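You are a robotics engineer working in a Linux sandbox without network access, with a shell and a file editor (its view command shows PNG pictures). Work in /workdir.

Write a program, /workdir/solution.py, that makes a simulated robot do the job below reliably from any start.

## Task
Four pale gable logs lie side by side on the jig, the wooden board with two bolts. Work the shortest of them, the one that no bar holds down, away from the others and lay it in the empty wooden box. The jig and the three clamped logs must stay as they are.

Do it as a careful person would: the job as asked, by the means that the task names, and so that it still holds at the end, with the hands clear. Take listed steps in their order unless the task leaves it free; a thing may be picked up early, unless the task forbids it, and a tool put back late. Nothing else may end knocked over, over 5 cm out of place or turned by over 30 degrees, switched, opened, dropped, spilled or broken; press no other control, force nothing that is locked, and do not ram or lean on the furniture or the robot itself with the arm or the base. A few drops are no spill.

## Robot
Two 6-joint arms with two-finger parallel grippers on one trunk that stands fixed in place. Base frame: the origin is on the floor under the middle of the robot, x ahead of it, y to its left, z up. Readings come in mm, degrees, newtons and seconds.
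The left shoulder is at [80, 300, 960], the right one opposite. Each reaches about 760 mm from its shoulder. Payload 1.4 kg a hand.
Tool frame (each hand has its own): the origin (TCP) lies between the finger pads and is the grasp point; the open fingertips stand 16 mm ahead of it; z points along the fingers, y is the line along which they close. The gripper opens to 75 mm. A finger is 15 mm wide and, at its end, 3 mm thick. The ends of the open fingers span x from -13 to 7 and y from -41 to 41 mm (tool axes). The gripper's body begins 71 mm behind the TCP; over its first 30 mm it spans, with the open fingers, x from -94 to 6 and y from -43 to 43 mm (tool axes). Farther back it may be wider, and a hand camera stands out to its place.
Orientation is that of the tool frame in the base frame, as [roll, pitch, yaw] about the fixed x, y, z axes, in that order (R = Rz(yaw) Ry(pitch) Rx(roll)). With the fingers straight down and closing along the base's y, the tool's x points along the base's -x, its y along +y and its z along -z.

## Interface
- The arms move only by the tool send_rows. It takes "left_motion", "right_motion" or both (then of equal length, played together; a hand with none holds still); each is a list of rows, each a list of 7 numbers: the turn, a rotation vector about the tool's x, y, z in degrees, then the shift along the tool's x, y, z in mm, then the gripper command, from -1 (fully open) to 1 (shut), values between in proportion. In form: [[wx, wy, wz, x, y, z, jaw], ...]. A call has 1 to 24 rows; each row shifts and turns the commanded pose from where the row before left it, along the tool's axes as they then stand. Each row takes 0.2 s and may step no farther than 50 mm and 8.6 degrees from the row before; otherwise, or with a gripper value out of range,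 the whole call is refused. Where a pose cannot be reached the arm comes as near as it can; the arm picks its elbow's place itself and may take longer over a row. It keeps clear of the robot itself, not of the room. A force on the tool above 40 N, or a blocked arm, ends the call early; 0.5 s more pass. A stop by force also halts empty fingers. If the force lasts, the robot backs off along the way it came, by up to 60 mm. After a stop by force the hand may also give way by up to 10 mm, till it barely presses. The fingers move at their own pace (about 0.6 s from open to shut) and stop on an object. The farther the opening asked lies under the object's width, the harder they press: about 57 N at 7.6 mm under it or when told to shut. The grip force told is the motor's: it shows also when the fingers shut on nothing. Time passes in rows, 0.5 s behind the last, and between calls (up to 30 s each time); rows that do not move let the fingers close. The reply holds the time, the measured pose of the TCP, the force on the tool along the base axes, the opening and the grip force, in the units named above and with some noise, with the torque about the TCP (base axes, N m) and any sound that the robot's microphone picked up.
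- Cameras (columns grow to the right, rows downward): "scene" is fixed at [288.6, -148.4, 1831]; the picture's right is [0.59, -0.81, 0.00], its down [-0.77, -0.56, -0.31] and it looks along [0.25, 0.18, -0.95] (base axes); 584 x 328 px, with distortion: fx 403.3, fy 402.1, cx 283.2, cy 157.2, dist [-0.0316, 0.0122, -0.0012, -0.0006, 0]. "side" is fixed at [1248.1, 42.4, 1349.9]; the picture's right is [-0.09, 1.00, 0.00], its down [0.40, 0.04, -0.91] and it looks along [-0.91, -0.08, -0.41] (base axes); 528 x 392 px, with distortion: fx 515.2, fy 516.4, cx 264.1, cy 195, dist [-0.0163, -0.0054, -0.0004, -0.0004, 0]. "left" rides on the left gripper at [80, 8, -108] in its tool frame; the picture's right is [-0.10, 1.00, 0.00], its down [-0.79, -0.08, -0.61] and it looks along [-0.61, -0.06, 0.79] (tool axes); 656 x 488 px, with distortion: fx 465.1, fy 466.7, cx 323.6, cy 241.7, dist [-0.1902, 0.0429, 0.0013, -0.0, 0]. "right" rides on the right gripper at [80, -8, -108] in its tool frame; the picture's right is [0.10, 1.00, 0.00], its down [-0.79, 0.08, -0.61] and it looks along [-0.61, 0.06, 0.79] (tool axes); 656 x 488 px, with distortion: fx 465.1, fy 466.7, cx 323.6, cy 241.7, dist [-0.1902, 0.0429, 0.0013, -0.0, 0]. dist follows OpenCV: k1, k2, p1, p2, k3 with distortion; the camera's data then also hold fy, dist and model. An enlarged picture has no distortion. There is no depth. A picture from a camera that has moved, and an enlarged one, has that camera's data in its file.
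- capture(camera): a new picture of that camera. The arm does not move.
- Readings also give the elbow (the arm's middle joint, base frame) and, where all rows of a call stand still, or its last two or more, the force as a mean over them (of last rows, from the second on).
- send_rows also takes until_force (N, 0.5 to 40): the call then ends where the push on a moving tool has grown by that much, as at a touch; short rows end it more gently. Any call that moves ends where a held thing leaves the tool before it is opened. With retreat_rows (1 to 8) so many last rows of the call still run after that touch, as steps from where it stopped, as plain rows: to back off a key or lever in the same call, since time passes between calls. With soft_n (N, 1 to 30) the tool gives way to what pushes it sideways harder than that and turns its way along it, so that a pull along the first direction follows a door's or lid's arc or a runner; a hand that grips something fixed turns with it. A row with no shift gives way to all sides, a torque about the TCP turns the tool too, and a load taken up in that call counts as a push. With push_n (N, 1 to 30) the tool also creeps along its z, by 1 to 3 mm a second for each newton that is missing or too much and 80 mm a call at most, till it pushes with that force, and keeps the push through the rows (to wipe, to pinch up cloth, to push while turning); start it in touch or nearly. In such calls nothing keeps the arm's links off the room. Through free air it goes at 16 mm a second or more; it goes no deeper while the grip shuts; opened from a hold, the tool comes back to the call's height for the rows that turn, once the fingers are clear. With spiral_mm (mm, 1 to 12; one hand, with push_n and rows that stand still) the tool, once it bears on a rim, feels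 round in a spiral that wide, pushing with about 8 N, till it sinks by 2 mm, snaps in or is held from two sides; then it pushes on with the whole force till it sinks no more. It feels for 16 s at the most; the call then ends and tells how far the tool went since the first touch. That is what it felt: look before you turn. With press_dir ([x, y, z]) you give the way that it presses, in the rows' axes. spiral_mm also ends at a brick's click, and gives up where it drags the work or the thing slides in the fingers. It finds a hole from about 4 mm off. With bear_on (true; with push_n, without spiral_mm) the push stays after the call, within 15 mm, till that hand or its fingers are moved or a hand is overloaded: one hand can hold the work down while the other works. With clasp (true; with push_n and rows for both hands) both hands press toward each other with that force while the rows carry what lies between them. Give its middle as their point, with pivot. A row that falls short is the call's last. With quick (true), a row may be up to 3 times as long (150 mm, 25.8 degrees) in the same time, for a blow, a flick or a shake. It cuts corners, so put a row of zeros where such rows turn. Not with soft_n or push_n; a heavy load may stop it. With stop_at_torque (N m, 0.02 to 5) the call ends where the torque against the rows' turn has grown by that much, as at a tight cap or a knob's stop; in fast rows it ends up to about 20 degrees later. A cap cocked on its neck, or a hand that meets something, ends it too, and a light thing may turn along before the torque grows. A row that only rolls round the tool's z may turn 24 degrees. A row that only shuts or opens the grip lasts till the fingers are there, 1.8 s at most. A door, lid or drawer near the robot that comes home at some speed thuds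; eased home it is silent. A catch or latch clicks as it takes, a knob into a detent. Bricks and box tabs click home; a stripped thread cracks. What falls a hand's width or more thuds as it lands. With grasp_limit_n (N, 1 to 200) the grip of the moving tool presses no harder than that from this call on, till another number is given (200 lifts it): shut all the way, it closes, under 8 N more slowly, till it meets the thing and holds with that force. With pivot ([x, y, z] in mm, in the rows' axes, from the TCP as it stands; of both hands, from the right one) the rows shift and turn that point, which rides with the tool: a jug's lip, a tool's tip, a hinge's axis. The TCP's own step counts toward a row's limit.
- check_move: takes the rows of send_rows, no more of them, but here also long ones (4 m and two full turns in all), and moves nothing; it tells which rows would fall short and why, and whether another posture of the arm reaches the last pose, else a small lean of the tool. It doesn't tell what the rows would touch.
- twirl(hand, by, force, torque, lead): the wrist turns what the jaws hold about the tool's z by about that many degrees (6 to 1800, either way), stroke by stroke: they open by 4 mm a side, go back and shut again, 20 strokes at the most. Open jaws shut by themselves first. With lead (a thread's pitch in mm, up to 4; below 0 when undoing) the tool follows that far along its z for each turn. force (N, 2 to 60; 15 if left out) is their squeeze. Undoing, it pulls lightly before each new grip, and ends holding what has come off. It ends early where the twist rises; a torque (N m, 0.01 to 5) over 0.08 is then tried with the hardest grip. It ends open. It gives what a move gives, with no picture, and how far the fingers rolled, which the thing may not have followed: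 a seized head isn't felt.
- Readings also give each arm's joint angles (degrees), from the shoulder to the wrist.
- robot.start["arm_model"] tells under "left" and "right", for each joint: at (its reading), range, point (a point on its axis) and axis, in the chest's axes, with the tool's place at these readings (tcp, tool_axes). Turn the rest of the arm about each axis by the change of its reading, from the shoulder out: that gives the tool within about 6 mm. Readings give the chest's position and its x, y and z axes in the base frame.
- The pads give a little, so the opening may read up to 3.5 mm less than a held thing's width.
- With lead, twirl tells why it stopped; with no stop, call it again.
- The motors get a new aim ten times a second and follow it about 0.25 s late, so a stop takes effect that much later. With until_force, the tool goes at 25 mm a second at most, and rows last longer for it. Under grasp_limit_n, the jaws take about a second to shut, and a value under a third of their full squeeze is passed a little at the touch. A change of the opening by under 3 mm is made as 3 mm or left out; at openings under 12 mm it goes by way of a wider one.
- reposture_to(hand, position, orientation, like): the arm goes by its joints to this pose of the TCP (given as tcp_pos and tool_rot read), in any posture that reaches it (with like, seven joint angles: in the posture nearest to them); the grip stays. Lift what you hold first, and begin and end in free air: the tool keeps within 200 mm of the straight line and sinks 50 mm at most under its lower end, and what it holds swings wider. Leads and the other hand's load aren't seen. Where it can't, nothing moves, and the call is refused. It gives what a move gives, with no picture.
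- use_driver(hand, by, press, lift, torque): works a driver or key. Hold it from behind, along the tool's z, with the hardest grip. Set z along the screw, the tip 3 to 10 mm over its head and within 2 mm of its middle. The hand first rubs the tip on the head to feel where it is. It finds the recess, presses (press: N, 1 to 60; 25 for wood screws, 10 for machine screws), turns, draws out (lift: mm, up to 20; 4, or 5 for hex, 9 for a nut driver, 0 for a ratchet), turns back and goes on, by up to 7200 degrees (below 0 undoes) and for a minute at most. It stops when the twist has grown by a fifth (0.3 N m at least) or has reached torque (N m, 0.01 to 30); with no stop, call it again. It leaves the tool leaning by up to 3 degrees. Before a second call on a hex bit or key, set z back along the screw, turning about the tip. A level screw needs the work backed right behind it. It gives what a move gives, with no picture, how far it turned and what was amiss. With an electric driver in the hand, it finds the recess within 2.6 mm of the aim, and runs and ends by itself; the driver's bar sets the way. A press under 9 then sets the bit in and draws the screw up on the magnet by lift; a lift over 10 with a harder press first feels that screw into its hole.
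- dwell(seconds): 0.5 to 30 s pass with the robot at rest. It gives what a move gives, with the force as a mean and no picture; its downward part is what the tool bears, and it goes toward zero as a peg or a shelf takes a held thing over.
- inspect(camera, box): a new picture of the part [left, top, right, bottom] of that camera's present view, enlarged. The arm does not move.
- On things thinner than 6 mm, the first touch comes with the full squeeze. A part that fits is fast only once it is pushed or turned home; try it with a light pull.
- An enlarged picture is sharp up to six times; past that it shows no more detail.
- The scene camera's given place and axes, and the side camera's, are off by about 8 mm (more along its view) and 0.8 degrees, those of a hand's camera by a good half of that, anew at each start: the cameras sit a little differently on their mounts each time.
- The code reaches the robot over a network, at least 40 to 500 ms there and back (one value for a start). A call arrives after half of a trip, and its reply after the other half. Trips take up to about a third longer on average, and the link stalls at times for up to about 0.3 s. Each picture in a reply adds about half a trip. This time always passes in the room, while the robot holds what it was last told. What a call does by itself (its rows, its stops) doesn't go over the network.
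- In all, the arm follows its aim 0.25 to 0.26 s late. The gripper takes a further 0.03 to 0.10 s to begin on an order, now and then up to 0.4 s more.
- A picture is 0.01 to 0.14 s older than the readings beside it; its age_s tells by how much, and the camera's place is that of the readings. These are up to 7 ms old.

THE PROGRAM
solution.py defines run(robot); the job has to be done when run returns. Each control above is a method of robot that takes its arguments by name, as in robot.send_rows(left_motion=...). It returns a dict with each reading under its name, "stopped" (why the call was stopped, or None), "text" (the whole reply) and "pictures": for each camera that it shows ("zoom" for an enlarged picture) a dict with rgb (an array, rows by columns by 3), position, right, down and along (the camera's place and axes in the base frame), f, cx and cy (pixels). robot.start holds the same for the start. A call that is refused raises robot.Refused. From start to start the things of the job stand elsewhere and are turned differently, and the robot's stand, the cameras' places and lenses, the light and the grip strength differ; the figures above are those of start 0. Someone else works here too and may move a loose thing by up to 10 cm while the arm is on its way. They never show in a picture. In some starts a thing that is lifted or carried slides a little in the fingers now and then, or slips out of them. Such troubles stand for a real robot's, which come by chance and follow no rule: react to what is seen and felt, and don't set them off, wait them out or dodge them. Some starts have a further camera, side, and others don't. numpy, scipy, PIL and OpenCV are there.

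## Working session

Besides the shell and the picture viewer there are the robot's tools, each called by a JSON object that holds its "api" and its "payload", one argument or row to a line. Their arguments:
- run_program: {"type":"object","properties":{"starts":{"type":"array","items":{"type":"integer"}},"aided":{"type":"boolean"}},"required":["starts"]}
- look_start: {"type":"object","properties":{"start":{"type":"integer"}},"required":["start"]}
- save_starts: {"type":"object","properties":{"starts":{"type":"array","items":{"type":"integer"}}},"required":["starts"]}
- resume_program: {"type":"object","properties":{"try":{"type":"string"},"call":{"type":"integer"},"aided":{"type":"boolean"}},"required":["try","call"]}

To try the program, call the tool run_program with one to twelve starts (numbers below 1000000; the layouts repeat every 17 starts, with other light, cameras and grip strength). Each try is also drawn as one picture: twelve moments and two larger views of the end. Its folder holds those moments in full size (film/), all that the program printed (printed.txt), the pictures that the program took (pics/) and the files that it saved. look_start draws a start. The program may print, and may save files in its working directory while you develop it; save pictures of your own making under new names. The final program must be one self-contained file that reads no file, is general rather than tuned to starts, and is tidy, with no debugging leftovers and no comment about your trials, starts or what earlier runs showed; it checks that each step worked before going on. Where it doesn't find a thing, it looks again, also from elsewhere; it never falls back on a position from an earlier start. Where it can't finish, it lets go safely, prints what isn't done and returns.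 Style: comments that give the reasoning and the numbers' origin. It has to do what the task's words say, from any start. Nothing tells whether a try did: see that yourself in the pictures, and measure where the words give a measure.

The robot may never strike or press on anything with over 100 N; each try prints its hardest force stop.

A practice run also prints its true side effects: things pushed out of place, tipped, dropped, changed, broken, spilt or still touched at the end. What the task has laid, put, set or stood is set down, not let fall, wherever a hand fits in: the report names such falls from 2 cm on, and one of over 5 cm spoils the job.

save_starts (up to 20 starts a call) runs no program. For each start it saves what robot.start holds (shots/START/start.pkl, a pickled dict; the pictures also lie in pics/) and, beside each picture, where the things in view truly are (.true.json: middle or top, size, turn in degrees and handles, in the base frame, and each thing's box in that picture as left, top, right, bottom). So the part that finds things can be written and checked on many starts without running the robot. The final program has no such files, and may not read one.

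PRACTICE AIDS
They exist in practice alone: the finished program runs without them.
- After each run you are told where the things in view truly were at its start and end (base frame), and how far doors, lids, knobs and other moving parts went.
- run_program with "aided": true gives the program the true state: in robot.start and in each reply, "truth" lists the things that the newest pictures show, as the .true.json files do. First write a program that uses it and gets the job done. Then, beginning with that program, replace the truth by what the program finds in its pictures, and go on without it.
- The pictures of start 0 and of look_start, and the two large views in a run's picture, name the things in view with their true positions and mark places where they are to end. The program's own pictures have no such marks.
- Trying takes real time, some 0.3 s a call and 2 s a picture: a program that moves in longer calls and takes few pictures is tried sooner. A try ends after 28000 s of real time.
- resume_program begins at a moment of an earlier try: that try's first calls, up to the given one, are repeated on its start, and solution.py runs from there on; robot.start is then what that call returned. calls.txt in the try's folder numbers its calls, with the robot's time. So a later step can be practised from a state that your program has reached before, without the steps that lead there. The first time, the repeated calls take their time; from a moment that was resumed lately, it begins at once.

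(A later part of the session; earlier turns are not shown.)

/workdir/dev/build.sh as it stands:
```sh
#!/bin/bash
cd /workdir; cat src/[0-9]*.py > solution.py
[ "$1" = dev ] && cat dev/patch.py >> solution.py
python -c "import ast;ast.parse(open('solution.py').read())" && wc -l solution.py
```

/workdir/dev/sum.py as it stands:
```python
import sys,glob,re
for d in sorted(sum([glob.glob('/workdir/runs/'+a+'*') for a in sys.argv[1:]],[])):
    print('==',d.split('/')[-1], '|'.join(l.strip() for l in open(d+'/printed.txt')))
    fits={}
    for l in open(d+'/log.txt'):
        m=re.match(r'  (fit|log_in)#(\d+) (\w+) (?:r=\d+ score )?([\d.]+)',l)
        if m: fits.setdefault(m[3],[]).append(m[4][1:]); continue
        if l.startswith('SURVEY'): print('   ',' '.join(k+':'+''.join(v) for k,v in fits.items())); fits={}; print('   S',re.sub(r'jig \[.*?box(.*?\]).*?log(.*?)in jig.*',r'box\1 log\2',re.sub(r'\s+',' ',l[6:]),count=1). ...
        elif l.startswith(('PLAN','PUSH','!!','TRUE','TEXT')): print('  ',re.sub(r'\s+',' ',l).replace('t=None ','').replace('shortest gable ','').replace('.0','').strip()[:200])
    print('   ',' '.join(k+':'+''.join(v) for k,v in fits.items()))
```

```bash
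cd /workdir; for s in 3006 14 31 48; do echo == $s; tac runs/050_start$s/log.txt | sed '/^deliver/q' | tac | sed '/^clear_hands/q' | cut -c1-210; grep PLAN runs/050_start$s/log.txt | tail -1; grep -E "TRUE.*log|SURVEY" runs/050_start$s/log.txt | tail -2 | cut -c1-200; done
```

```text
== 3006
deliver t=58
    r move to [ 645.7 -222.4  967.5] err [-3.2 -3.3 -9. ] [ 0.7 -7.2 -0.3] q [ 7.6 57.7 32.6 47.  90.4 -1.9] lead [ 0.1 -0.1  1.  -1.6 -0.3 -0.2] w 18.3 
    r move to [ 645.7 -222.4  967.5] err [-0.7  0.1 -0.5] [ 0.8 -8.9 -0. ] q [ 8.  56.6 33.5 45.5 90.5 -1.9] lead [ 0.1 -0.5  0.1 -0.4 -0.3 -0.2] w 18.3 
TRUE t=None shortest gable log [680.0, -216.0, 960.0] 8.0 7 [946.0, 974.0]
  fit#48 hBOX 0.61 d [ 2.7  8.2 -2. ] [0.6 0.2 0. ]
  sight 0.61 error [-34.9 -12.7   7.5] [ 1.2 -2.5 -2. ]
  fit#49 BOX 0.62 d [-0. -0.  0.] [-0.  0. -0.]
  fit#50 LOG 0.68 d [-0.9 -0.6 -0.8] [-1.2  2.2 -0.4]
  load [ 651.2 -228.7  961.5] grip [-6.9  0.5 10.1]
    r move to [ 646.7 -221.7  968.1] err [ 1.4  2.5 -2.4] [  1.2 -10.1   0. ] q [ 8.7 57.9 32.7 43.9 90.4 -0.8] lead [-0.   0.2  0.  -0.2 -0.4  0.1] w 18.3 
    r move to [ 646.7 -221.7  968.1] err [-2.8  0.4 -3.2] [ 1.4 -9.2  0.3] q [ 8.4 57.3 33.4 44.7 89.7 -1. ] lead [-0.1 -0.7 -0.1 -0.1  0.1 -0.3] w 18.3 
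    r move to [ 646.7 -221.7  968.1] err [-0.  -1.3 -1.2] [ 1.1 -9.7 -0.2] q [ 8.4 58.  32.  44.9 90.3 -1. ] lead [-0.1  0.1  0.7 -1.   0.3 -0.3] w 18.3 
    r move to [ 646.7 -221.7  932.1] err [-0.6 -1.2 -6.7] [ 0.4 -6.5  0. ] q [ 8.5 60.7 34.6 42.9 90.5 -1.2] lead [-0.1  0.9 -1.   0.4  0.1 -0. ] w 18.3 
TRUE t=None shortest gable log [684.0, -208.0, 914.0] 8.0 5 [903.0, 926.0]
  fit#51 hBOX 0.62 d [ 1.2 -0.3  0.6] [-0.  -0.  -0.2]
  sight 0.62 error [-35.9 -12.4   6.8] [ 1.2 -2.5 -1.7]
  fit#52 BOX 0.49 d [ 4.7 -2.  -0.5] [ 0.1 -0.2  0.1]
  fit#53 LOG 0.85 d [-0.4  0.4 -1.3] [-0.2  0.9  0.1]
  load [ 653.  -222.   913.8] grip [-6.5  0.1 11.4]
    r move to [ 647.1 -222.1  933.4] err [-0.3  0.5 -1.6] [ 1.  -7.2 -0.3] q [ 8.5 60.7 33.4 43.3 90.5 -0.5] lead [-0.1 -0.7 -1.  -0.   0.  -0.1] w 18.3 
set_down t=59
    r open_to 0 {'force': 5} [ 646.  -221.1  932.2] w 19.1
    r move to [ 647.1 -222.1  884.4] err [5.3 1.3 8.3] [ 0.6 -5.5 -0.2] q [ 8.5 65.2 32.7 41.1 90.5 -0.7] lead [-0.1  1.2  0.   0.8 -0.1 -0.1] w 19.1 
    r open_to 34.0 {} [ 652.2 -220.5  891.2] w 34.2
    r move to [ 652.2 -220.5  931.2] err [-1.1  0.3 -2.7] [ 0.1 -2.  -0.1] q [ 8.6 62.  31.9 43.  90.7 -0.7] lead [-0.1 -1.5  0.5 -0.3 -0.2 -0.1] w 34.2 
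clear_hands t=59
PLAN (7.8, 'right', 12, -2, 38, '[ 655.6 -221.2  882. ] [0.  0.  7.1]') roll 0.0
TRUE t=None shortest gable log [691.0, -209.0, 882.0] 8.0 0 [875.0, 889.0]
SURVEY jig [647.8 217.6 886.4] [-0.  -4.5 -0.4] box [ 650.  -173.5  870. ] [  0.    0.  -82.9] log [ 663.8 -221.4  882. ] [0.  0.  7.1] in jig [  18.5 -438.8   -5.9] [0.6 4.5 7.5] front [460.7 117.6 8
== 14
deliver t=38
    r move to [ 677.3 -198.   967.5] err [-0.1 -2.1  2.6] [ 1.1 -9.1 -0.2] q [ 7.7 57.2 32.1 45.9 90.3 -1.8] lead [-0.   0.6  0.3 -0.9 -0.2 -0.2] w 18.2 
TRUE t=None shortest gable log [681.0, -216.0, 961.0] 8.0 10 [945.0, 978.0]
  fit#35 hBOX 0.55 d [ 1.6  6.1 -1. ] [ 0.7  0.3 -0.3]
  sight 0.55 error [-3.5 13.6  7.5] [ 1.  -2.6 -0.6]
  fit#36 BOX 0.57 d [ 4.3 10.1 10.3] [ 2.  -0.7  1.7]
  fit#37 LOG 0.67 d [ 0.4  0.1 -2. ] [-0.2 -0.4 -0.3]
  load [ 685.3 -203.7  962.4] grip [-8.1 -0.1 11.5]
    r move to [ 677.2 -198.2  969.5] err [ 0.7 -1.1  0.2] [  1.3 -10.   -0.1] q [ 8.1 57.3 32.9 44.4 90.2 -0.8] lead [ 0.3  0.6  0.4 -0.4 -0.1  0.3] w 18.2 
    r move to [ 677.2 -198.2  933.5] err [-1.6  0.4 -9.9] [ 1.  -5.4 -0.1] q [ 8.2 61.9 32.2 45.1 90.1 -0.5] lead [ 0.3 -0.5  1.2 -1.2  0.1  0. ] w 18.2 
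    r move to [ 677.2 -198.2  933.5] err [-0.4 -0.1 -6.9] [ 0.7 -6.1  0. ] q [ 8.2 61.5 32.6 44.5 90.3 -0.9] lead [ 0.3 -1.7  1.  -0.8  0.3 -0.1] w 18.2 
    r move to [ 677.2 -198.2  933.5] err [-0.8 -0.1 -1.4] [ 0.8 -6.7  0. ] q [ 8.2 60.1 34.3 43.6 90.3 -0.9] lead [ 0.3 -0.6 -0.7  0.1  0.3  0.4] w 18.2 
TRUE t=None shortest gable log [682.0, -211.0, 921.0] 8.0 7 [907.0, 935.0]
  fit#38 hBOX 0.54 d [1.6 1.7 1.3] [-0.  -0.2 -0. ]
  sight 0.54 error [-4.9 11.9  6.2] [ 1.  -2.4 -0.6]
  fit#39 BOX 0.54 d [ 4.7 -0.9 -0.7] [ 0.  -0.3  0.1]
  fit#40 LOG 0.64 d [0.  0.  0.2] [-0.  -0.1 -0. ]
  load [ 684.5 -198.5  921.4] grip [-8.1 -0.1 11.4]
    r move to [ 677.1 -198.2  933.4] err [ 1.1  0.7 -1.1] [ 0.9 -7.1  0.1] q [ 8.4 61.2 32.2 44.1 90.4 -0.7] lead [ 0.3  0.2  0.2 -0.5  0.3  0.5] w 18.2 
set_down t=39
    r open_to 0 {'force': 5} [ 678.  -198.6  933.6] w 18.9
    r move to [ 677.1 -198.2  884.4] err [ 4.9 -0.6  7.8] [ 0.6 -5.3 -0.1] q [ 8.3 64.6 33.8 40.8 90.5 -0.7] lead [ 0.2  1.7 -0.2  1.1 -0.1  0.1] w 19.1 
    r open_to 34.0 {} [ 683.8 -198.9  892.8] w 34.0
    r move to [ 683.8 -198.9  932.8] err [-1.2 -0.4  1.4] [ 0.3 -2.6 -0.2] q [ 8.3 60.9 32.9 42.4 90.6 -0.7] lead [-0.1 -0.6 -0.2 -0.  -0.1 -0. ] w 34.0 
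clear_hands t=39
PLAN (6.4, 'right', 12, -2, 38, '[ 687.2 -196.7  882. ] [0. 0. 8.]') roll 0.0
TRUE t=None shortest gable log [690.0, -208.0, 882.0] 7.0 0 [875.0, 889.0]
SURVEY jig [671.4 242.5 886.4] [ 0.  -4.5  0.6] box [ 680.6 -149.4  870. ] [ 0.  0. 98.] log [ 696.  -196.2  882. ] [0.  0.  7.7] in jig [  19.8 -438.9   -6. ] [0.6 4.5 7.1] front [485.2 142.2 870. ] 
== 31
deliver t=38
    r move to [ 656.5 -225.6  967.5] err [-1.3 -3.1  2.1] [ 0.7 -7.6 -0.3] q [ 7.2 56.7 32.9 47.  89.7 -2.5] lead [ 0.   1.  -0.5 -0.7 -0.1 -0.2] w 18.5 
TRUE t=None shortest gable log [676.0, -222.0, 961.0] 8.0 9 [945.0, 976.0]
  fit#35 hBOX 0.51 d [ 6.6  9.4 -0.5] [ 1.  -0.4  0.2]
  sight 0.51 error [-24.3 -12.2   9. ] [ 0.6 -1.5 -3. ]
  fit#36 BOX 0.48 d [ 71.6 109.   -4. ] [ 3.3 -1.4  7.1]
  fit#37 LOG 0.71 d [-1.2 -0.4  0.7] [-0.1 -0.4 -0. ]
  load [ 658.1 -235.9  963.5] grip [-6.9  0.2  8.6]
    r move to [ 657.6 -225.2  966.6] err [-0.2 -0.  -4.6] [ 1.  -8.2  0. ] q [ 7.8 58.3 32.6 44.6 89.  -1.5] lead [ 0.3  0.3  0.7 -1.  -0.1  0.2] w 18.5 
    r move to [ 657.6 -225.2  930.6] err [-1.1  1.2 -7.4] [ 0.6 -5.   0. ] q [ 8.  61.4 33.9 43.4 89.1 -1.6] lead [ 0.2  0.5 -0.3 -0.2  0.1  0.2] w 18.5 
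    r move to [ 657.6 -225.2  930.6] err [-1.2 -1.3 -0.1] [ 0.5 -5.2 -0.3] q [ 7.8 61.3 32.6 44.5 89.4 -1.4] lead [ 0.3 -1.   0.1 -0.2  0.2  0. ] w 18.5 
TRUE t=None shortest gable log [683.0, -212.0, 920.0] 8.0 7 [906.0, 934.0]
  fit#38 hBOX 0.51 d [ 0.2 -0.5  3.4] [-0.5  1.4 -0.6]
  sight 0.51 error [-25.3 -12.3   5.1] [ 1.2 -2.9 -2.4]
  fit#39 BOX 0.45 d [-5.7  8.1 -0.1] [-0.1 -0.3 -0.7]
  fit#40 LOG 0.64 d [0.  0.  0.3] [ 0.  -0.2  0.1]
  load [ 664.  -224.5  919.9] grip [-6.9  0.2  8.3]
set_down t=40
    r open_to 0 {'force': 5} [ 655.  -225.8  925.4] w 19.0
    r move to [ 657.6 -225.2  881.3] err [3.8 0.7 7.9] [ 0.8 -5.6  0.3] q [ 8.  64.6 34.2 40.6 89.7 -1.4] lead [ 0.3  1.9 -0.9  1.4  0.3  0.2] w 19.2 
    r open_to 34.0 {} [ 664.  -225.4  889.3] w 34.3
    r move to [ 664.  -225.4  929.3] err [-2.7  0.8 -1.1] [ 0.1 -2.2  0.1] q [ 8.  61.3 33.  42.6 89.8 -1.5] lead [-0.  -0.8  0.6 -0.4 -0.1  0. ] w 34.3 
clear_hands t=40
PLAN (8.3, 'right', 13, -2, 38, '[ 666.5 -224.4  882. ] [0.  0.  6.6]') roll 0.0
TRUE t=None shortest gable log [691.0, -210.0, 882.0] 8.0 0 [875.0, 889.0]
SURVEY jig [662.  214.5 886.4] [ 0.  -4.5 -0.8] box [ 660.9 -176.3  870. ] [ 0.   0.  96.6] log [ 675.2 -226.6  882. ] [0.  0.  6.9] in jig [  19.2 -440.8   -5.9] [0.6 4.5 7.7] front [473.6 114.  870.
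== 48
deliver t=37
    r move to [ 656.3 -218.7  967.5] err [ 0.5 -1.3 -4.5] [ 1.3 -8.8 -0.3] q [ 7.8 57.9 32.  45.9 90.4 -1.6] lead [-0.  -0.1  0.7 -0.9 -0.2 -0.6] w 18.2 
TRUE t=None shortest gable log [679.0, -215.0, 955.0] 8.0 9 [939.0, 971.0]
  fit#35 hBOX 0.61 d [ 2.6  5.6 -1.3] [ 0.8  0.  -0.1]
  sight 0.61 error [-25.1  -6.7   7.1] [ 1.1 -2.4 -0.6]
  fit#36 BOX 0.62 d [ 0. -0. -0.] [0. 0. 0.]
  fit#37 LOG 0.74 d [-1.6 -0.3 -1.4] [ 0.3 -0.3 -0.1]
  load [ 662.  -223.6  956.2] grip [-6.2  0.1 10.6]
    r move to [ 658.  -218.4  968.6] err [ 0.   0.9 -0.2] [  1.2 -10.2  -0. ] q [ 8.3 57.5 32.8 43.9 90.2 -1.1] lead [ 0.1 -0.9  0.8 -0.7 -0.4  0.3] w 18.2 
    r move to [ 658.  -218.4  932.6] err [-0.7  1.8 -8.5] [ 1.1 -6.3 -0. ] q [ 8.3 61.9 32.5 43.8 90.  -0.8] lead [-0.  -0.3  1.1 -0.9 -0.2  0. ] w 18.2 
    r move to [ 658.  -218.4  932.6] err [-0.3 -0.1 -3.1] [ 0.7 -6.8 -0.1] q [ 8.3 61.1 33.  43.5 90.4 -1.1] lead [-0.1 -1.   0.6 -0.6  0.1 -0.3] w 18.2 
TRUE t=None shortest gable log [682.0, -211.0, 916.0] 8.0 7 [902.0, 930.0]
  fit#38 hBOX 0.56 d [1.8 0.2 0.6] [-0.  -0.1 -0.1]
  sight 0.56 error [-26.8  -7.    6.5] [ 1.1 -2.4 -0.5]
  fit#39 BOX 0.60 d [ 8.7 -3.7 -1.5] [ 0.5 -0.5  1.7]
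  fit#40 LOG 0.75 d [-0.   0.1  0.1] [ 0.  -0.1  0.1]
  load [ 662.8 -219.   917.4] grip [-6.2 -0.1 10.5]
    r move to [ 658.  -218.5  932.5] err [ 0.3 -0.6  4.1] [ 1.1 -7.5  0.2] q [ 8.1 61.5 30.9 44.5 90.  -1.2] lead [ 0.  -1.4  1.8 -1.7 -0.1 -0.1] w 18.2 
set_down t=39
    r open_to 0 {'force': 5} [ 656.3 -219.4  928.8] w 18.9
    r move to [ 658.  -218.5  883.5] err [2.5 0.5 9.5] [ 0.6 -5.4  0.2] q [ 8.2 64.7 33.6 40.8 90.1 -1.2] lead [-0.   1.9 -0.3  0.5  0.   0.3] w 19.2 
    r open_to 34.0 {} [ 661.  -218.1  895.3] w 33.9
    r move to [ 661.  -218.1  935.3] err [-0.9  0.6  1.2] [ 0.3 -2.6 -0. ] q [ 8.2 61.1 32.1 43.1 90.1 -1.2] lead [-0.  -1.1  0.6 -0.5  0.  -0. ] w 33.9 
clear_hands t=39
PLAN (8.3, 'right', 12, -2, 38, '[ 666.2 -217.3  882. ] [0.  0.  8.3]') roll 0.0
TRUE t=None shortest gable log [688.0, -209.0, 882.0] 8.0 0 [875.0, 889.0]
SURVEY jig [648.3 221.5 886.4] [ 0.  -4.5  0.8] box [ 659.2 -169.8  870. ] [  0.    0.  -81.7] log [ 671.8 -218.   882. ] [0.  0.  8.4] in jig [  17.2 -439.8   -5.8] [0.6 4.5 7.6] front [465.5 121.1 8
```

```bash
cd /workdir && mkdir -p dev/src_v8 && cp src/*.py dev/src_v8/ && python dev/t44.py 2>&1 | cut -c1-150; dev/build.sh dev && cat dev/exp6.py >> solution.py
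```

```text
Traceback (most recent call last):
  File "/workdir/dev/t44.py", line 10, in attempt
    try: r=f(); print(name,'ok',str(r)[:100].replace('\n',' '))
           ~^^
  File "/workdir/dev/t44.py", line 30, in <lambda>
    attempt('plan_pick',lambda: job.plan_pick()[:2])
                                ~~~~~~~~~~~~~^^
TypeError: Job.plan_pick() missing 2 required positional arguments: 'rolls' and 'least'
Traceback (most recent call last):
  File "/workdir/dev/t44.py", line 10, in attempt
    try: r=f(); print(name,'ok',str(r)[:100].replace('\n',' '))
           ~^^
  File "/workdir/dev/t44.py", line 32, in <lambda>
    attempt('plan_pick far',lambda: job.plan_pick())
                                    ~~~~~~~~~~~~~^^
TypeError: Job.plan_pick() missing 2 required positional arguments: 'rolls' and 'least'
no spots ok []
log_in out of view ok [np.float64(0.0), np.float64(0.0)]
blank photo ok <__main__.Photo object at 0x7f3594663390>
blank log_in ok [np.float64(0.0), np.float64(0.0), np.float64(0.0), np.float64(0.0), np.float64(0.0), np.float64(0.0
blank search ok 6
blank fit ok 0.0
no bench places ok (0, 4, 4)
destinations ok [-60. -60. -60. -60. -60. -60. -60. -60. -60. -60. -60. -60. -60. -60. -60. -60. -60. -60. -60. -60.
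plan_pick CRASH
plan_pick far CRASH
plan_push far ok None
1415 solution.py
```

{"api": "run_program", "payload": {
  "starts": [3012,3013,3021,3023,3016,3019],
  "aided": true
}}

```text
start 3012: the program ran to its end; ended at 336 s after 183 calls; force stops 0; side effects: none; picture: runs/051_start3012/film.png
truly, at the start (base frame, mm): shortest gable log middle [536.0, 121.0, 887.0], turned -60.0 degrees; kit box top [563.0, -208.0, 875.0], turned -120.0 degrees; short gable log middle [552.0, 131.0, 888.0], turned -60.0 degrees; long gable log middle [569.0, 141.0, 890.0], turned -60.0 degrees; longest gable log middle [586.0, 151.0, 891.0], turned -60.0 degrees; small parts jig middle [617.0, 180.0, 905.0], turned -90.0 degrees; long hold-down bar middle [609.0, 147.0, 906.0], turned -33.0 degrees; left wing nut middle [611.0, 145.0, 921.0], turned -90.0 degrees; kit box middle [563.0, -208.0, 900.0], turned -120.0 degrees; heel block middle [667.0, 111.0, 897.0], turned -120.0 degrees; eraser middle [735.0, 340.0, 876.0], turned -102.0 degrees; heel block middle [615.0, 21.0, 893.0], turned -60.0 degrees; pine offcut middle [741.0, -240.0, 877.0], turned -133.0 degrees
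truly, at the end (base frame, mm): shortest gable log middle [551.0, -229.0, 882.0], turned 60.0 degrees; kit box top [563.0, -208.0, 875.0], turned -120.0 degrees; kit box middle [563.0, -208.0, 900.0], turned -120.0 degrees; short gable log middle [552.0, 132.0, 888.0], turned -60.0 degrees; long gable log middle [568.0, 141.0, 890.0], turned -60.0 degrees; longest gable log middle [586.0, 151.0, 891.0], turned -60.0 degrees; small parts jig middle [617.0, 180.0, 905.0], turned -90.0 degrees; long hold-down bar middle [608.0, 148.0, 906.0], turned -33.0 degrees; left wing nut middle [611.0, 146.0, 921.0], turned -90.0 degrees; eraser middle [735.0, 340.0, 876.0], turned -102.0 degrees; sanding block middle [750.0, -420.0, 885.0], turned -82.0 degrees
Setback: fake slip 1
Setback: fake slip 2
Setback: fake slip 3
Setback: the box is not where it was seen
The shortest log lies in the box.

start 3013: the program ran to its end; ended at 299 s after 150 calls; force stops 0; side effects: none; picture: runs/051_start3013/film.png
truly, at the start (base frame, mm): shortest gable log middle [586.0, 221.0, 887.0], turned -60.0 degrees; kit box top [614.0, -109.0, 875.0], turned -125.0 degrees; short gable log middle [602.0, 231.0, 888.0], turned -60.0 degrees; long gable log middle [619.0, 241.0, 890.0], turned -60.0 degrees; longest gable log middle [636.0, 251.0, 891.0], turned -60.0 degrees; long hold-down bar middle [659.0, 247.0, 906.0], turned -33.0 degrees; left wing nut middle [661.0, 245.0, 921.0], turned -90.0 degrees; small parts jig middle [667.0, 280.0, 905.0], turned -90.0 degrees; kit box middle [614.0, -109.0, 900.0], turned -125.0 degrees; heel block middle [665.0, 121.0, 893.0], turned -60.0 degrees; heel block middle [717.0, 211.0, 897.0], turned -120.0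 degrees; sanding block middle [800.0, -320.0, 885.0], turned -82.0 degrees; eraser middle [785.0, 440.0, 876.0], turned -102.0 degrees; pine offcut middle [791.0, -140.0, 877.0], turned -133.0 degrees; pine offcut middle [800.0, -95.0, 877.0], turned -9.0 degrees
truly, at the end (base frame, mm): shortest gable log middle [609.0, -133.0, 882.0], turned 44.0 degrees; kit box top [614.0, -109.0, 875.0], turned -125.0 degrees; short gable log middle [603.0, 231.0, 888.0], turned -59.0 degrees; long gable log middle [619.0, 241.0, 890.0], turned -59.0 degrees; longest gable log middle [636.0, 251.0, 891.0], turned -60.0 degrees; long hold-down bar middle [659.0, 247.0, 906.0], turned -33.0 degrees; left wing nut middle [661.0, 245.0, 921.0], turned -90.0 degrees; small parts jig middle [667.0, 280.0, 905.0], turned -90.0 degrees; kit box middle [614.0, -109.0, 900.0], turned -125.0 degrees
Setback: fake slip 1
Setback: fake slip 2
Setback: the log is not where it was seen
The shortest log lies in the box.

start 3021: the program ran to its end; ended at 206 s after 107 calls; force stops 0; side effects: none; picture: runs/051_start3021/film.png
truly, at the start (base frame, mm): shortest gable log middle [536.0, 171.0, 887.0], turned -60.0 degrees; kit box top [547.0, -150.0, 875.0], turned -92.0 degrees; short gable log middle [552.0, 181.0, 888.0], turned -60.0 degrees; long gable log middle [569.0, 191.0, 890.0], turned -60.0 degrees; longest gable log middle [586.0, 201.0, 891.0], turned -60.0 degrees; small parts jig middle [617.0, 230.0, 905.0], turned -90.0 degrees; long hold-down bar middle [609.0, 197.0, 906.0], turned -33.0 degrees; left wing nut middle [611.0, 195.0, 921.0], turned -90.0 degrees; kit box middle [547.0, -150.0, 900.0], turned -92.0 degrees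; heel block middle [667.0, 161.0, 897.0], turned -120.0 degrees; heel block middle [615.0, 71.0, 893.0], turned -60.0 degrees; eraser middle [735.0, 390.0, 876.0], turned -102.0 degrees; sanding block middle [750.0, -370.0, 885.0], turned -82.0 degrees
truly, at the end (base frame, mm): shortest gable log middle [557.0, -174.0, 882.0], turned 78.0 degrees; kit box top [547.0, -150.0, 875.0], turned -92.0 degrees; short gable log middle [553.0, 181.0, 888.0], turned -60.0 degrees; long gable log middle [569.0, 191.0, 890.0], turned -60.0 degrees; longest gable log middle [586.0, 201.0, 891.0], turned -60.0 degrees; kit box middle [547.0, -150.0, 900.0], turned -92.0 degrees; long hold-down bar middle [609.0, 197.0, 906.0], turned -33.0 degrees; left wing nut middle [611.0, 195.0, 921.0], turned -90.0 degrees; small parts jig middle [617.0, 230.0, 905.0], turned -90.0 degrees; heel block middle [667.0, 161.0, 897.0], turned -120.0 degrees; heel block middle [615.0, 71.0, 893.0], turned -60.0 degrees
The shortest log lies in the box.

start 3023: the program ran to its end; ended at 758 s after 316 calls; force stops 0; side effects: none; picture: runs/051_start3023/film.png
truly, at the start (base frame, mm): shortest gable log middle [586.0, 171.0, 887.0], turned -60.0 degrees; kit box top [675.0, -161.0, 875.0], turned 98.0 degrees; short gable log middle [602.0, 181.0, 888.0], turned -60.0 degrees; long gable log middle [619.0, 191.0, 890.0], turned -60.0 degrees; longest gable log middle [636.0, 201.0, 891.0], turned -60.0 degrees; long hold-down bar middle [659.0, 197.0, 906.0], turned -33.0 degrees; small parts jig middle [667.0, 230.0, 905.0], turned -90.0 degrees; left wing nut middle [661.0, 195.0, 921.0], turned -90.0 degrees; kit box middle [675.0, -161.0,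 900.0], turned 98.0 degrees; heel block middle [717.0, 161.0, 897.0], turned -120.0 degrees; heel block middle [665.0, 71.0, 893.0], turned -60.0 degrees; eraser middle [785.0, 390.0, 876.0], turned -102.0 degrees; sanding block middle [800.0, -370.0, 885.0], turned -82.0 degrees; pine offcut middle [791.0, -190.0, 877.0], turned -133.0 degrees; pine offcut middle [800.0, -145.0, 877.0], turned -9.0 degrees; pine offcut middle [794.0, -100.0, 877.0], turned -125.0 degrees
truly, at the end (base frame, mm): shortest gable log middle [658.0, -153.0, 912.0], turned 1.0 degrees; kit box top [675.0, -161.0, 875.0], turned 98.0 degrees; short gable log middle [602.0, 181.0, 888.0], turned -60.0 degrees; long gable log middle [619.0, 191.0, 890.0], turned -60.0 degrees; longest gable log middle [636.0, 201.0, 891.0], turned -60.0 degrees; long hold-down bar middle [659.0, 197.0, 906.0], turned -33.0 degrees; left wing nut middle [661.0, 195.0, 921.0], turned -90.0 degrees; small parts jig middle [667.0, 230.0, 905.0], turned -90.0 degrees; kit box middle [675.0, -161.0, 900.0], turned 98.0 degrees; heel block middle [717.0, 161.0, 897.0], turned -120.0 degrees; heel block middle [665.0, 71.0, 893.0], turned -60.0 degrees
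Setback: fake slip 1
Setback: fake slip 2
Setback: no hand can bring the log to the box
Setback: no hand can bring the log to the box
Setback: the log was not found
Setback: the log was not found
Setback: the log was not found
Setback: the log was not found
Setback: the log was not found
Not done: the shortest log was not seen lying in the box.

start 3016: the program ran to its end; ended at 666 s after 342 calls; force stops 0; side effects: none; picture: runs/051_start3016/film.png
truly, at the start (base frame, mm): shortest gable log middle [586.0, 221.0, 887.0], turned -60.0 degrees; kit box top [628.0, -59.0, 875.0], turned -1.0 degrees; short gable log middle [602.0, 231.0, 888.0], turned -60.0 degrees; long gable log middle [619.0, 241.0, 890.0], turned -60.0 degrees; longest gable log middle [636.0, 251.0, 891.0], turned -60.0 degrees; long hold-down bar middle [659.0, 247.0, 906.0], turned -33.0 degrees; left wing nut middle [661.0, 245.0, 921.0], turned -90.0 degrees; small parts jig middle [667.0, 280.0, 905.0], turned -90.0 degrees; heel block middle [665.0, 121.0, 893.0], turned -60.0 degrees; heel block middle [717.0, 211.0, 897.0], turned -120.0 degrees; kit box middle [628.0, -59.0, 900.0], turned -1.0 degrees; sanding block middle [800.0, -320.0, 885.0], turned -82.0 degrees; eraser middle [785.0, 440.0, 876.0], turned -102.0 degrees; pine offcut middle [791.0, -140.0, 877.0], turned -133.0 degrees; pine offcut middle [800.0, -95.0, 877.0], turned -9.0 degrees
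truly, at the end (base frame, mm): shortest gable log middle [567.0, 26.0, 877.0], turned 2.0 degrees; kit box top [628.0, -59.0, 875.0], turned -1.0 degrees; short gable log middle [602.0, 231.0, 888.0], turned -59.0 degrees; long gable log middle [619.0, 241.0, 890.0], turned -60.0 degrees; longest gable log middle [636.0, 251.0, 891.0], turned -60.0 degrees; left wing nut middle [661.0, 245.0, 921.0], turned -90.0 degrees; long hold-down bar middle [659.0, 247.0, 906.0], turned -33.0 degrees; small parts jig middle [667.0, 280.0, 905.0], turned -90.0 degrees; heel block middle [664.0, 121.0, 893.0], turned -60.0 degrees; heel block middle [717.0, 211.0, 897.0], turned -120.0 degrees; kit box middle [628.0, -59.0, 900.0], turned -1.0 degrees
Setback: fake slip 1
Setback: fake slip 2
Setback: the log is not where it was seen
Setback: fake slip 3
Setback: the fingers missed the log
Setback: the fingers missed the log
Setback: no hand can bring the log to the box
Setback: no hand can bring the log to the box
Setback: the log is not where it was seen
Setback: no hand can bring the log to the box
Setback: no hand can bring the log to the box
Setback: the log is not where it was seen
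Setback: no hand can bring the log to the box
Not done: the shortest log was not seen lying in the box.

start 3019: the program ran to its end; ended at 942 s after 455 calls; force stops 0; side effects: none; picture: runs/051_start3019/film.png
truly, at the start (base frame, mm): shortest gable log middle [586.0, 171.0, 887.0], turned -60.0 degrees; kit box top [641.0, -127.0, 875.0], turned 77.0 degrees; short gable log middle [602.0, 181.0, 888.0], turned -60.0 degrees; long gable log middle [619.0, 191.0, 890.0], turned -60.0 degrees; longest gable log middle [636.0, 201.0, 891.0], turned -60.0 degrees; long hold-down bar middle [659.0, 197.0, 906.0], turned -33.0 degrees; small parts jig middle [667.0, 230.0, 905.0], turned -90.0 degrees; left wing nut middle [661.0, 195.0, 921.0], turned -90.0 degrees; kit box middle [641.0, -127.0, 900.0], turned 77.0 degrees; heel block middle [717.0, 161.0, 897.0], turned -120.0 degrees; heel block middle [665.0, 71.0, 893.0], turned -60.0 degrees; sanding block middle [800.0, -370.0, 885.0], turned -82.0 degrees; pine offcut middle [791.0, -190.0, 877.0], turned -133.0 degrees; pine offcut middle [800.0, -145.0, 877.0], turned -9.0 degrees; pine offcut middle [794.0, -100.0, 877.0], turned -125.0 degrees
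truly, at the end (base frame, mm): shortest gable log middle [652.0, -184.0, 912.0], turned 175.0 degrees; kit box top [641.0, -127.0, 875.0], turned 77.0 degrees; short gable log middle [602.0, 181.0, 888.0], turned -60.0 degrees; long gable log middle [619.0, 191.0, 890.0], turned -60.0 degrees; longest gable log middle [636.0, 201.0, 891.0], turned -60.0 degrees; long hold-down bar middle [659.0, 197.0, 906.0], turned -33.0 degrees; left wing nut middle [661.0, 195.0, 921.0], turned -90.0 degrees; small parts jig middle [667.0, 230.0, 905.0], turned -90.0 degrees
Setback: fake slip 1
Setback: fake slip 2
Setback: fake slip 3
Setback: the box is not where it was seen
Setback: the box is not where it was seen
Setback: the log is not where it was seen
Setback: the fingers missed the log
Setback: the fingers missed the log
Setback: the log was not found
Setback: the log was not found
Setback: the fingers missed the log
Setback: the log was not found
Setback: the log was not found
Setback: the log was not found
Not done: the shortest log was not seen lying in the box.
```

```bash
cd /workdir && sed -i 's/job.plan_pick()\[:2\]/job.plan_pick([0.,*ROLLS],TIGHT)/; s/job.plan_pick())/job.plan_pick([0.,*ROLLS],TIGHT))/' dev/t44.py && python dev/t44.py 2>&1 | tail -3 | cut -c1-150; python dev/sum.py 051_start3023 051_start3016 051_start3019 | cut -c1-230
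```

```text
plan_pick ok None
plan_pick far ok None
plan_push far ok None
== 051_start3016 Setback: fake slip 1|Setback: fake slip 2|Setback: the log is not where it was seen|Setback: fake slip 3|Setback: the fingers missed the log|Setback: the fingers missed the log|Setback: no hand can bring the log t
   TRUE log [586, 221, 887] -60 5 [877, 897]
   TRUE kit box [628, -59, 900] -1 0 [870, 930]
    FING:.71.86 JIG:.70.68 BOX:.81 scene:.76
   S box [623.3 -47.5 870. ] log [576.7 231.2 887. ] [ -4.5 2.5 121.3]
   PUSH left [576.7 231.2 887. ] [ 4.5 -2.5 -58.7] [63.5 0. 12.2] [180. 30. 180.]
   TRUE log [535, 271, 877] -53 0 [870, 884]
    hJIGBOX:.71.72.72 LOG:.69.60.86 JIG:.71.72 BOX:.81 scene:.79
   S box [623.3 -47.6 870. ] log [526.5 281.4 877. ] [ 0. 0. 127.3]
   PLAN (7.1, 'left', -53, -2, 38, '[528. 72. 877.] [0. 0. 0.]') roll 0
   TEXT FAKE DROP at [518.5 179.3 924.3] [179. 37.8 153.2]
   !! deliver fake slip 1
   TRUE log [520, 154, 877] -37 180 [870, 884]
    hJIGBOX:.58.56.58 LOG:.75.63.62 JIG:.71.74.66 BOX:.81 scene:.43.83
   S box [623.3 -47.6 870. ] log [513. 163.6 877. ] [ 0. 0. 143.7]
   PLAN (12.2, 'left', -36, -2, 30, '[528. 72. 877.] [0. 0. 0.]') roll 0
   TEXT FAKE DROP at [510.9 143.9 926.3] [-179.3 29.3 153.1]
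   !! deliver fake slip 2
   TRUE log [524, 131, 877] -41 180 [870, 884]
    hJIGBOX:.65.65.66 LOG:.84.73.68 JIG:.71.74 BOX:.81 scene:.85
   S box [623.3 -47.6 870. ] log [517.4 140.3 877. ] [ 0. 0. 139.3]
   PLAN (12.2, 'left', -41, -2, 30, '[528. 72. 877.] [0. 0. 0.]') roll 0
   TRUE log [536, 64, 915] -1 178 [906, 924]
   TRUE log [537, 59, 877] 0 180 [870, 884]
    hJIGBOX:.69.64.63.61 LOG:.86.72.68.68 JIG:.71.74 BOX:.81 scene:.92
   S box [623.3 -47.6 870. ] log [530.8 69.6 877. ] [ 0. 0. -179.5]
   PLAN (15.4, 'right', 1, -2, 38, '[599.3 -38.6 882. ] [ 0. 0. 10.]') roll 0
   TRUE log [597, 37, 877] 0 180 [870, 884]
   !! pick the log is not where it was seen
    hJIGBOX:.56 LOG:.20 JIG:.72.75 BOX:.81 scene:.93
   S box [623.3 -47.6 870. ] log [590.6 47.6 877. ] [ 0. 0. -179.3]
   PLAN (5, 'left', 1, -2, 30, '[516. 72. 877.] [0. 0. 0.]') roll -15
   TEXT FAKE DROP at [546.1 63.6 927.2] [-169.6 29. -174.3]
   !! deliver fake slip 3
   TRUE log [560, 47, 877] 17 180 [870, 884]
    hBOXJIG:.59.56.51 LOG:.65.67.66 JIG:.72.73 BOX:.81 scene:.87
   S box [623.3 -47.6 870. ] log [554.1 57.5 877. ] [ 0. 0. 17.5]
   PLAN (7.9, 'left', 17, -2, 19, '[516. 72. 877.] [0. 0. 0.]') roll -15
   !! pick the fingers missed the log
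    hBOXJIG:.67.69.60 LOG:.71.72.68 JIG:.71 BOX:.81.83 scene:.86
   S box [623.3 -47.6 870. ] log [557.3 48.5 877. ] [ 0. 0. 16.5]
   PLAN (2.6, 'left', 16, -2, 19, '[516. 72. 877.] [0. 0. 0.]') roll -15
   !! pick the fingers missed the log
   TRUE log [567, 26, 877] 2 180 [870, 884]
    hBOXJIG:.70.69.65 LOG:.68.71.69 JIG:.71.78.78 BOX:.80.83.79.83.81.61.58.68.62.61 scene:.89.87.89.36.33.29 side:.80.18.31.35.19
   S box [623.2 -47.8 870. ] log [560.9 36.2 877. ] [ 0. 0. -177.6]
    JIG:.71.79 BOX:.80.83.79.83.83.81.60.59.68.61.62 scene:.89.87.89.44.32.00 side:.79.10.31.17.35
   S box [623.2 -47.8 870. ] log [560.8 36.2 877. ] [ 0. 0. -177.6]
    JIG:.71.78.79.78 BOX:.80.83.79.83.61.58.68.61.62 scene:.89.86.53.33.28.33 side:.77.09.30.19.36
   S box [623.2 -47.7 870. ] log [524.7 34.9 877. ] [ 0. 0. -178.1]
   PLAN (5.5, 'right', 2, -36, 38, '[623.2 -47.7 882. ] [0. 0. 0.1]') roll 0
   !! pick the log is not where it was seen
    hBOXJIG:.55.53 LOG:.42.34 JIG:.72.78.78 BOX:.80.83.79.83.81.61.58.68.62.68 scene:.89.87.89.00.34.33 side:.79.00.30.16.46
   S box [623.2 -47.8 870. ] log [560.8 36.2 877. ] [ 0. 0. -177.6]
    JIG:.72.79 BOX:.80.83.79.83.83.81.61.58.68.60.69 scene:.89.86.89.44.32.36 side:.79.11.32.16.47
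   S box [623.2 -47.7 870. ] log [560.9 36.2 877. ] [ 0. 0. -177.6]
    JIG:.71.79.78 BOX:.80.83.79.83.81.61.58.68.60.69 scene:.89.86.53.28.33.00 side:.79.10.30.16.46
   S box [623.2 -47.8 870. ] log [524.8 34.9 877. ] [ 0. 0. -178.1]
   PLAN (5.4, 'right', 2, -36, 38, '[623.2 -47.8 882. ] [0. 0. 0.1]') roll 0
   !! pick the log is not where it was seen
    hBOXJIG:.54.53 LOG:.42.33 JIG:.71.78.78 BOX:.80.83.79.83.83.61.59.68.61.61 scene:.89.86.88.44.33.29 side:.78.02.29.19.36
   S box [623.2 -47.8 870. ] log [560.8 36.2 877. ] [ 0. 0. -177.6]
    
== 051_start3019 Setback: fake slip 1|Setback: fake slip 2|Setback: fake slip 3|Setback: the box is not where it was seen|Setback: the box is not where it was seen|Setback: the log is not where it was seen|Setback: the fingers mis
   TRUE log [586, 171, 887] -60 5 [877, 897]
   TRUE kit box [641, -127, 900] 77 0 [870, 930]
    FING:.79.91 JIG:.71.74 BOX:.74 scene:.84
   S box [ 628.4 -127.2 870. ] log [574.8 172. 887. ] [ -4.5 2.5 120.5]
   PUSH left [574.8 172. 887. ] [ 4.5 -2.5 -59.5] [62.4 0. 11.9] [180. 34. 180.]
   TRUE log [534, 213, 882] -48 6 [870, 894]
    hJIGBOX:.66.71.69 LOG:.64.69.83 JIG:.72.74 BOX:.73 scene:.83
   S box [ 628.3 -127.3 870. ] log [523.2 214.7 877. ] [ 0. 0. 132.2]
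   PLAN (10, 'left', -48, -2, 38, '[516. 40. 877.] [ 0. 0. -96.]') roll 0
   TEXT FAKE DROP at [516.2 103.6 924.4] [179.6 37.9 99. ]
   !! deliver fake slip 1
   TRUE log [532, 93, 877] -80 0 [870, 884]
    hJIGBOX:.53.55.57 LOG:.67.55.58 JIG:.73.79 BOX:.73 scene:.85
   S box [ 628.3 -127.3 870. ] log [520.3 94.1 877. ] [ 0. 0. 99.5]
   PLAN (10.1, 'left', -81, -2, 34, '[516. 24. 877.] [0. 0. 0.]') roll 0
   TEXT FAKE DROP at [514. 65.9 925.3] [179.6 34. 136.6]
   !! deliver fake slip 2
   TRUE log [525, 61, 880] -61 90 [870, 889]
    hJIGBOX:.60.59.60 LOG:.85.81.65 JIG:.73.78 BOX:.73 scene:.74
   S box [ 628.3 -127.3 870. ] log [515.6 63.8 877. ] [ 0. 0. 119.]
   PLAN (10.2, 'left', -61, -2, 38, '[516. 40. 877.] [ 0. 0. -96.]') roll 0
   TEXT FAKE DROP at [516. 51. 923.2] [-179.5 37.6 86.4]
   !! deliver fake slip 3
   TRUE log [543, 39, 877] -90 0 [870, 884]
    hJIGBOX:.64.69.73 LOG:.57.55.43 JIG:.73.79 BOX:.73 scene:.87
   S box [ 628.3 -127.3 870. ] log [531.6 40.9 877. ] [ 0. 0. 90.1]
   PLAN (8.8, 'left', -90, -2, 38, '[516. 40. 877.] [ 0. 0. -96.]') roll 0
   TRUE log [531, 38, 904] -96 1 [896, 912]
   TRUE log [529, 38, 877] -96 0 [870, 884]
    hJIGBOX:.63.70.68.75 LOG:.86.75.73.69 JIG:.73.79 BOX:.73 scene:.88
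   S box [ 628.3 -127.3 870. ] log [517.9 39.2 877. ] [ 0. 0. 83.9]
   PLAN (13.3, 'right', 84, -2, 38, '[ 628.8 -164.4 882. ] [ 0. 0. 56.8]') roll 0
   TEXT FAKE BOX [ 628.3 -127.3 870. ] [ 0. 0. -103.2] -> [ 605.9 -167.8 870. ] [ 0. 0. -107.2]
   TRUE log [617, -209, 955] -127 2 [947, 963]
   !! deliver the box is not where it was seen
   TRUE log [545, 30, 932] -96 7 [921, 943]
   TRUE log [647, -179, 986] 174 6 [973, 999]
   !! deliver the box is not where it was seen
   TRUE log [557, 26, 946] -99 10 [930, 963]
   TRUE log [656, -185, 1005] 175 9 [990, 1021]
   TRUE log [652, -184, 976] 175 6 [964, 988]
   TRUE log [652, -184, 912] 175 35 [875, 948]
    hJIGBOX:.55.50.48 LOG:.72.67.68.51.00 hBOX:.45.51.74.57 BOX:.54.32.62.63.62.63.63.63.79.61.69.63.70.74.69.70.72.73.68.61.60.67.59.61 JIG:.73 scene:.59.50.30.43.59.30 side:.46.41.00.34.33
   S box [ 628.4 -127.3 870. ] log [ 631. -188.8 882. ] [ 0. 0. 166.5]
   PLAN (6.5, 'right', -13, -2, 38, '[ 617.4 -174. 882. ] [ 0. 0. -13.2]') roll 0
   !! pick the log is not where it was seen
    hBOX:.76.86 hLOG:.00 JIG:.73 BOX:.70.74.69.70.72.68.73.61.60.67.59.60 scene:.58.50.30.43.30.58 side:.46.42.01.34.35
   S box [ 628.4 -127.3 870. ] log [ 630.8 -189.1 882. ] [ 0. 0. 166.1]
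   PLAN (6.3, 'right', -14, -2, 38, '[ 617.4 -174. 882. ] [ 0. 0. -13.2]') roll 0
   !! pick the fingers missed the log
    hBOX:.88.51.63 JIG:.73 BOX:.70.74.69.70.68.73.72.61.60.68.60.61 scene:.60.50.30.30.56.43 side:.46.41.01.33.33
   S box [ 628.4 -127.3 870. ] log [ 630.8 -189. 882. ] [ 0. 0. 166.2]
   PLAN (5.3, 'right', -14, -2, 38, '[ 617.4 -174. 882. ] [ 0. 0. -13.2]') roll 0
   !! pick the fingers missed the log
   !! survey the log was not found
   !! survey the log was not found
    hBOX:.87.58.56 JIG:.73.73.73 BOX:.70.73.70.70.72.73.62.62.59.67.59.61.70.74.69.70.72.68.73.62.60.67.61.59.70.74.69.70.72.68.73.61.60.68.59.61 scene:.52.50.30.43.60.31.53.50.30.43.30.59.60.47.30.43.30.60 side:.45.35.00.34.33.47
   S box [ 628.4 -127.3 870. ] log [ 630.8 -188.9 882. ] [ 0. 0. 166.4]
   PLAN (5.8, 'right', -14, -2, 38, '[ 617.4 -174. 882. ] [ 0. 0. -13.2]') roll 0
   !! pick the fingers missed the log
   !! survey the log was not found
   !! survey the log was not found
   !! survey the log was not found
    hBOX:.90.62.73 JIG:.73.73.73 BOX:.70.74.69.70.73.72.67.61.60.67.59.61.70.74.70.70.73.68.72.61.60.67.59.61.70.74.70.70.72.73.68.62.60.67.61.59 scene:.53.50.29.45.43.30.60.50.30.59.30.43.59.49.29.43.60.30 side:.48.49.01.33.34.45
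== 051_start3023 Setback: fake slip 1|Setback: fake slip 2|Setback: no hand can bring the log to the box|Setback: no hand can bring the log to the box|Setback: the log was not found|Setback: the log was not found|Setback: the log 
   TRUE log [586, 171, 887] -60 5 [877, 897]
   TRUE kit box [675, -161, 900] 98 0 [870, 930]
    FING:.86.89 JIG:.71.73 BOX:.68 scene:.81
   S box [ 660.6 -139.6 870. ] log [571.2 193. 887. ] [ -4.5 2.5 121.1]
   PUSH left [571.2 193. 887. ] [ 4.5 -2.5 -58.9] [63.5 0. 12.2] [180. 30. 180.]
   TRUE log [532, 219, 877] -49 0 [870, 884]
    hJIGBOX:.74.73.74 LOG:.74.77.86 JIG:.73.77 BOX:.67 scene:.86
   S box [ 660.7 -139.7 870. ] log [517.2 241.3 877. ] [ 0. 0. 131.4]
   PLAN (5.1, 'left', -49, -2, 38, '[516. 8. 877.] [ 0. 0. 12.]') roll 0
   TEXT FAKE DROP at [504.1 6.3 921.2] [ 179.9 37.6 -168.2]
   !! deliver fake slip 1
   TRUE log [528, -5, 877] 13 0 [870, 884]
    hJIGBOX:.62.62.60 LOG:.80.68.66 JIG:.73 BOX:.67.65 scene:.89
   S box [ 660.7 -139.7 870. ] log [513.3 16.8 877. ] [ 0. 0. 12.8]
   PLAN (8.2, 'right', 13, -2, 38, '[ 667.2 -187.3 882. ] [0. 0. 7.8]') roll 0
   TEXT FAKE DROP at [ 628.2 -146. 964.4] [-180. 41.8 -171.2]
   !! deliver fake slip 2
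   TRUE log [658, -153, 912] 1 93 [875, 948]
    hJIGBOX:.52.59.59 LOG:.74.72.77 JIG:.72.74.00.73.72.74.74 BOX:.67.76.69.79.79.64.63 scene:.45.49.32.39.13.30 side:.46.26.31.31.31
   S box [ 660.7 -139.7 870. ] log [ 629.6 -196.4 882. ] [ 0. 0. 97.5]
    JIG:.73.74.00.72.72.74 BOX:.67.76.69.79.79.79.64.63 scene:.51.50.43.09.38.30 side:.46.24.45.34.31
   S box [ 660.7 -139.7 870. ] log [ 669. -202.3 882. ] [ 0. 0. 100.6]
   !! survey the log was not found
   !! survey the log was not found
   !! survey the log was not found
   !! survey the log was not found
   !! survey the log was not found
    JIG:.73.00.74.72.72.74.62.73.74.00.73.72.74.61.73.00.73.72.74.62.73.00.74.73.72.74.62.73.00.74.72.74.62 BOX:.67.76.69.79.79.79.64.62.68.75.61.66.67.76.68.79.79.79.63.63.67.74.62.65.67.76.69.79.79.79.64.62.62.68.72.61.66.67.76.
```

```bash
cd /workdir && ls runs/051_start3023/film | tail -3; python - <<'EOF'
import cv2,numpy as np
ims=[cv2.imread(f'/workdir/runs/051_start{s}/film.png')[620:980,:640] for s in (3023,3016,3019)]
ims.append(np.zeros_like(ims[0]))
cv2.imwrite('/workdir/dev/m.png',np.vstack([np.hstack(ims[:2]),np.hstack(ims[2:])]))
EOF
```

```text
09_585s.png
10_659s.png
11_758s.png
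```

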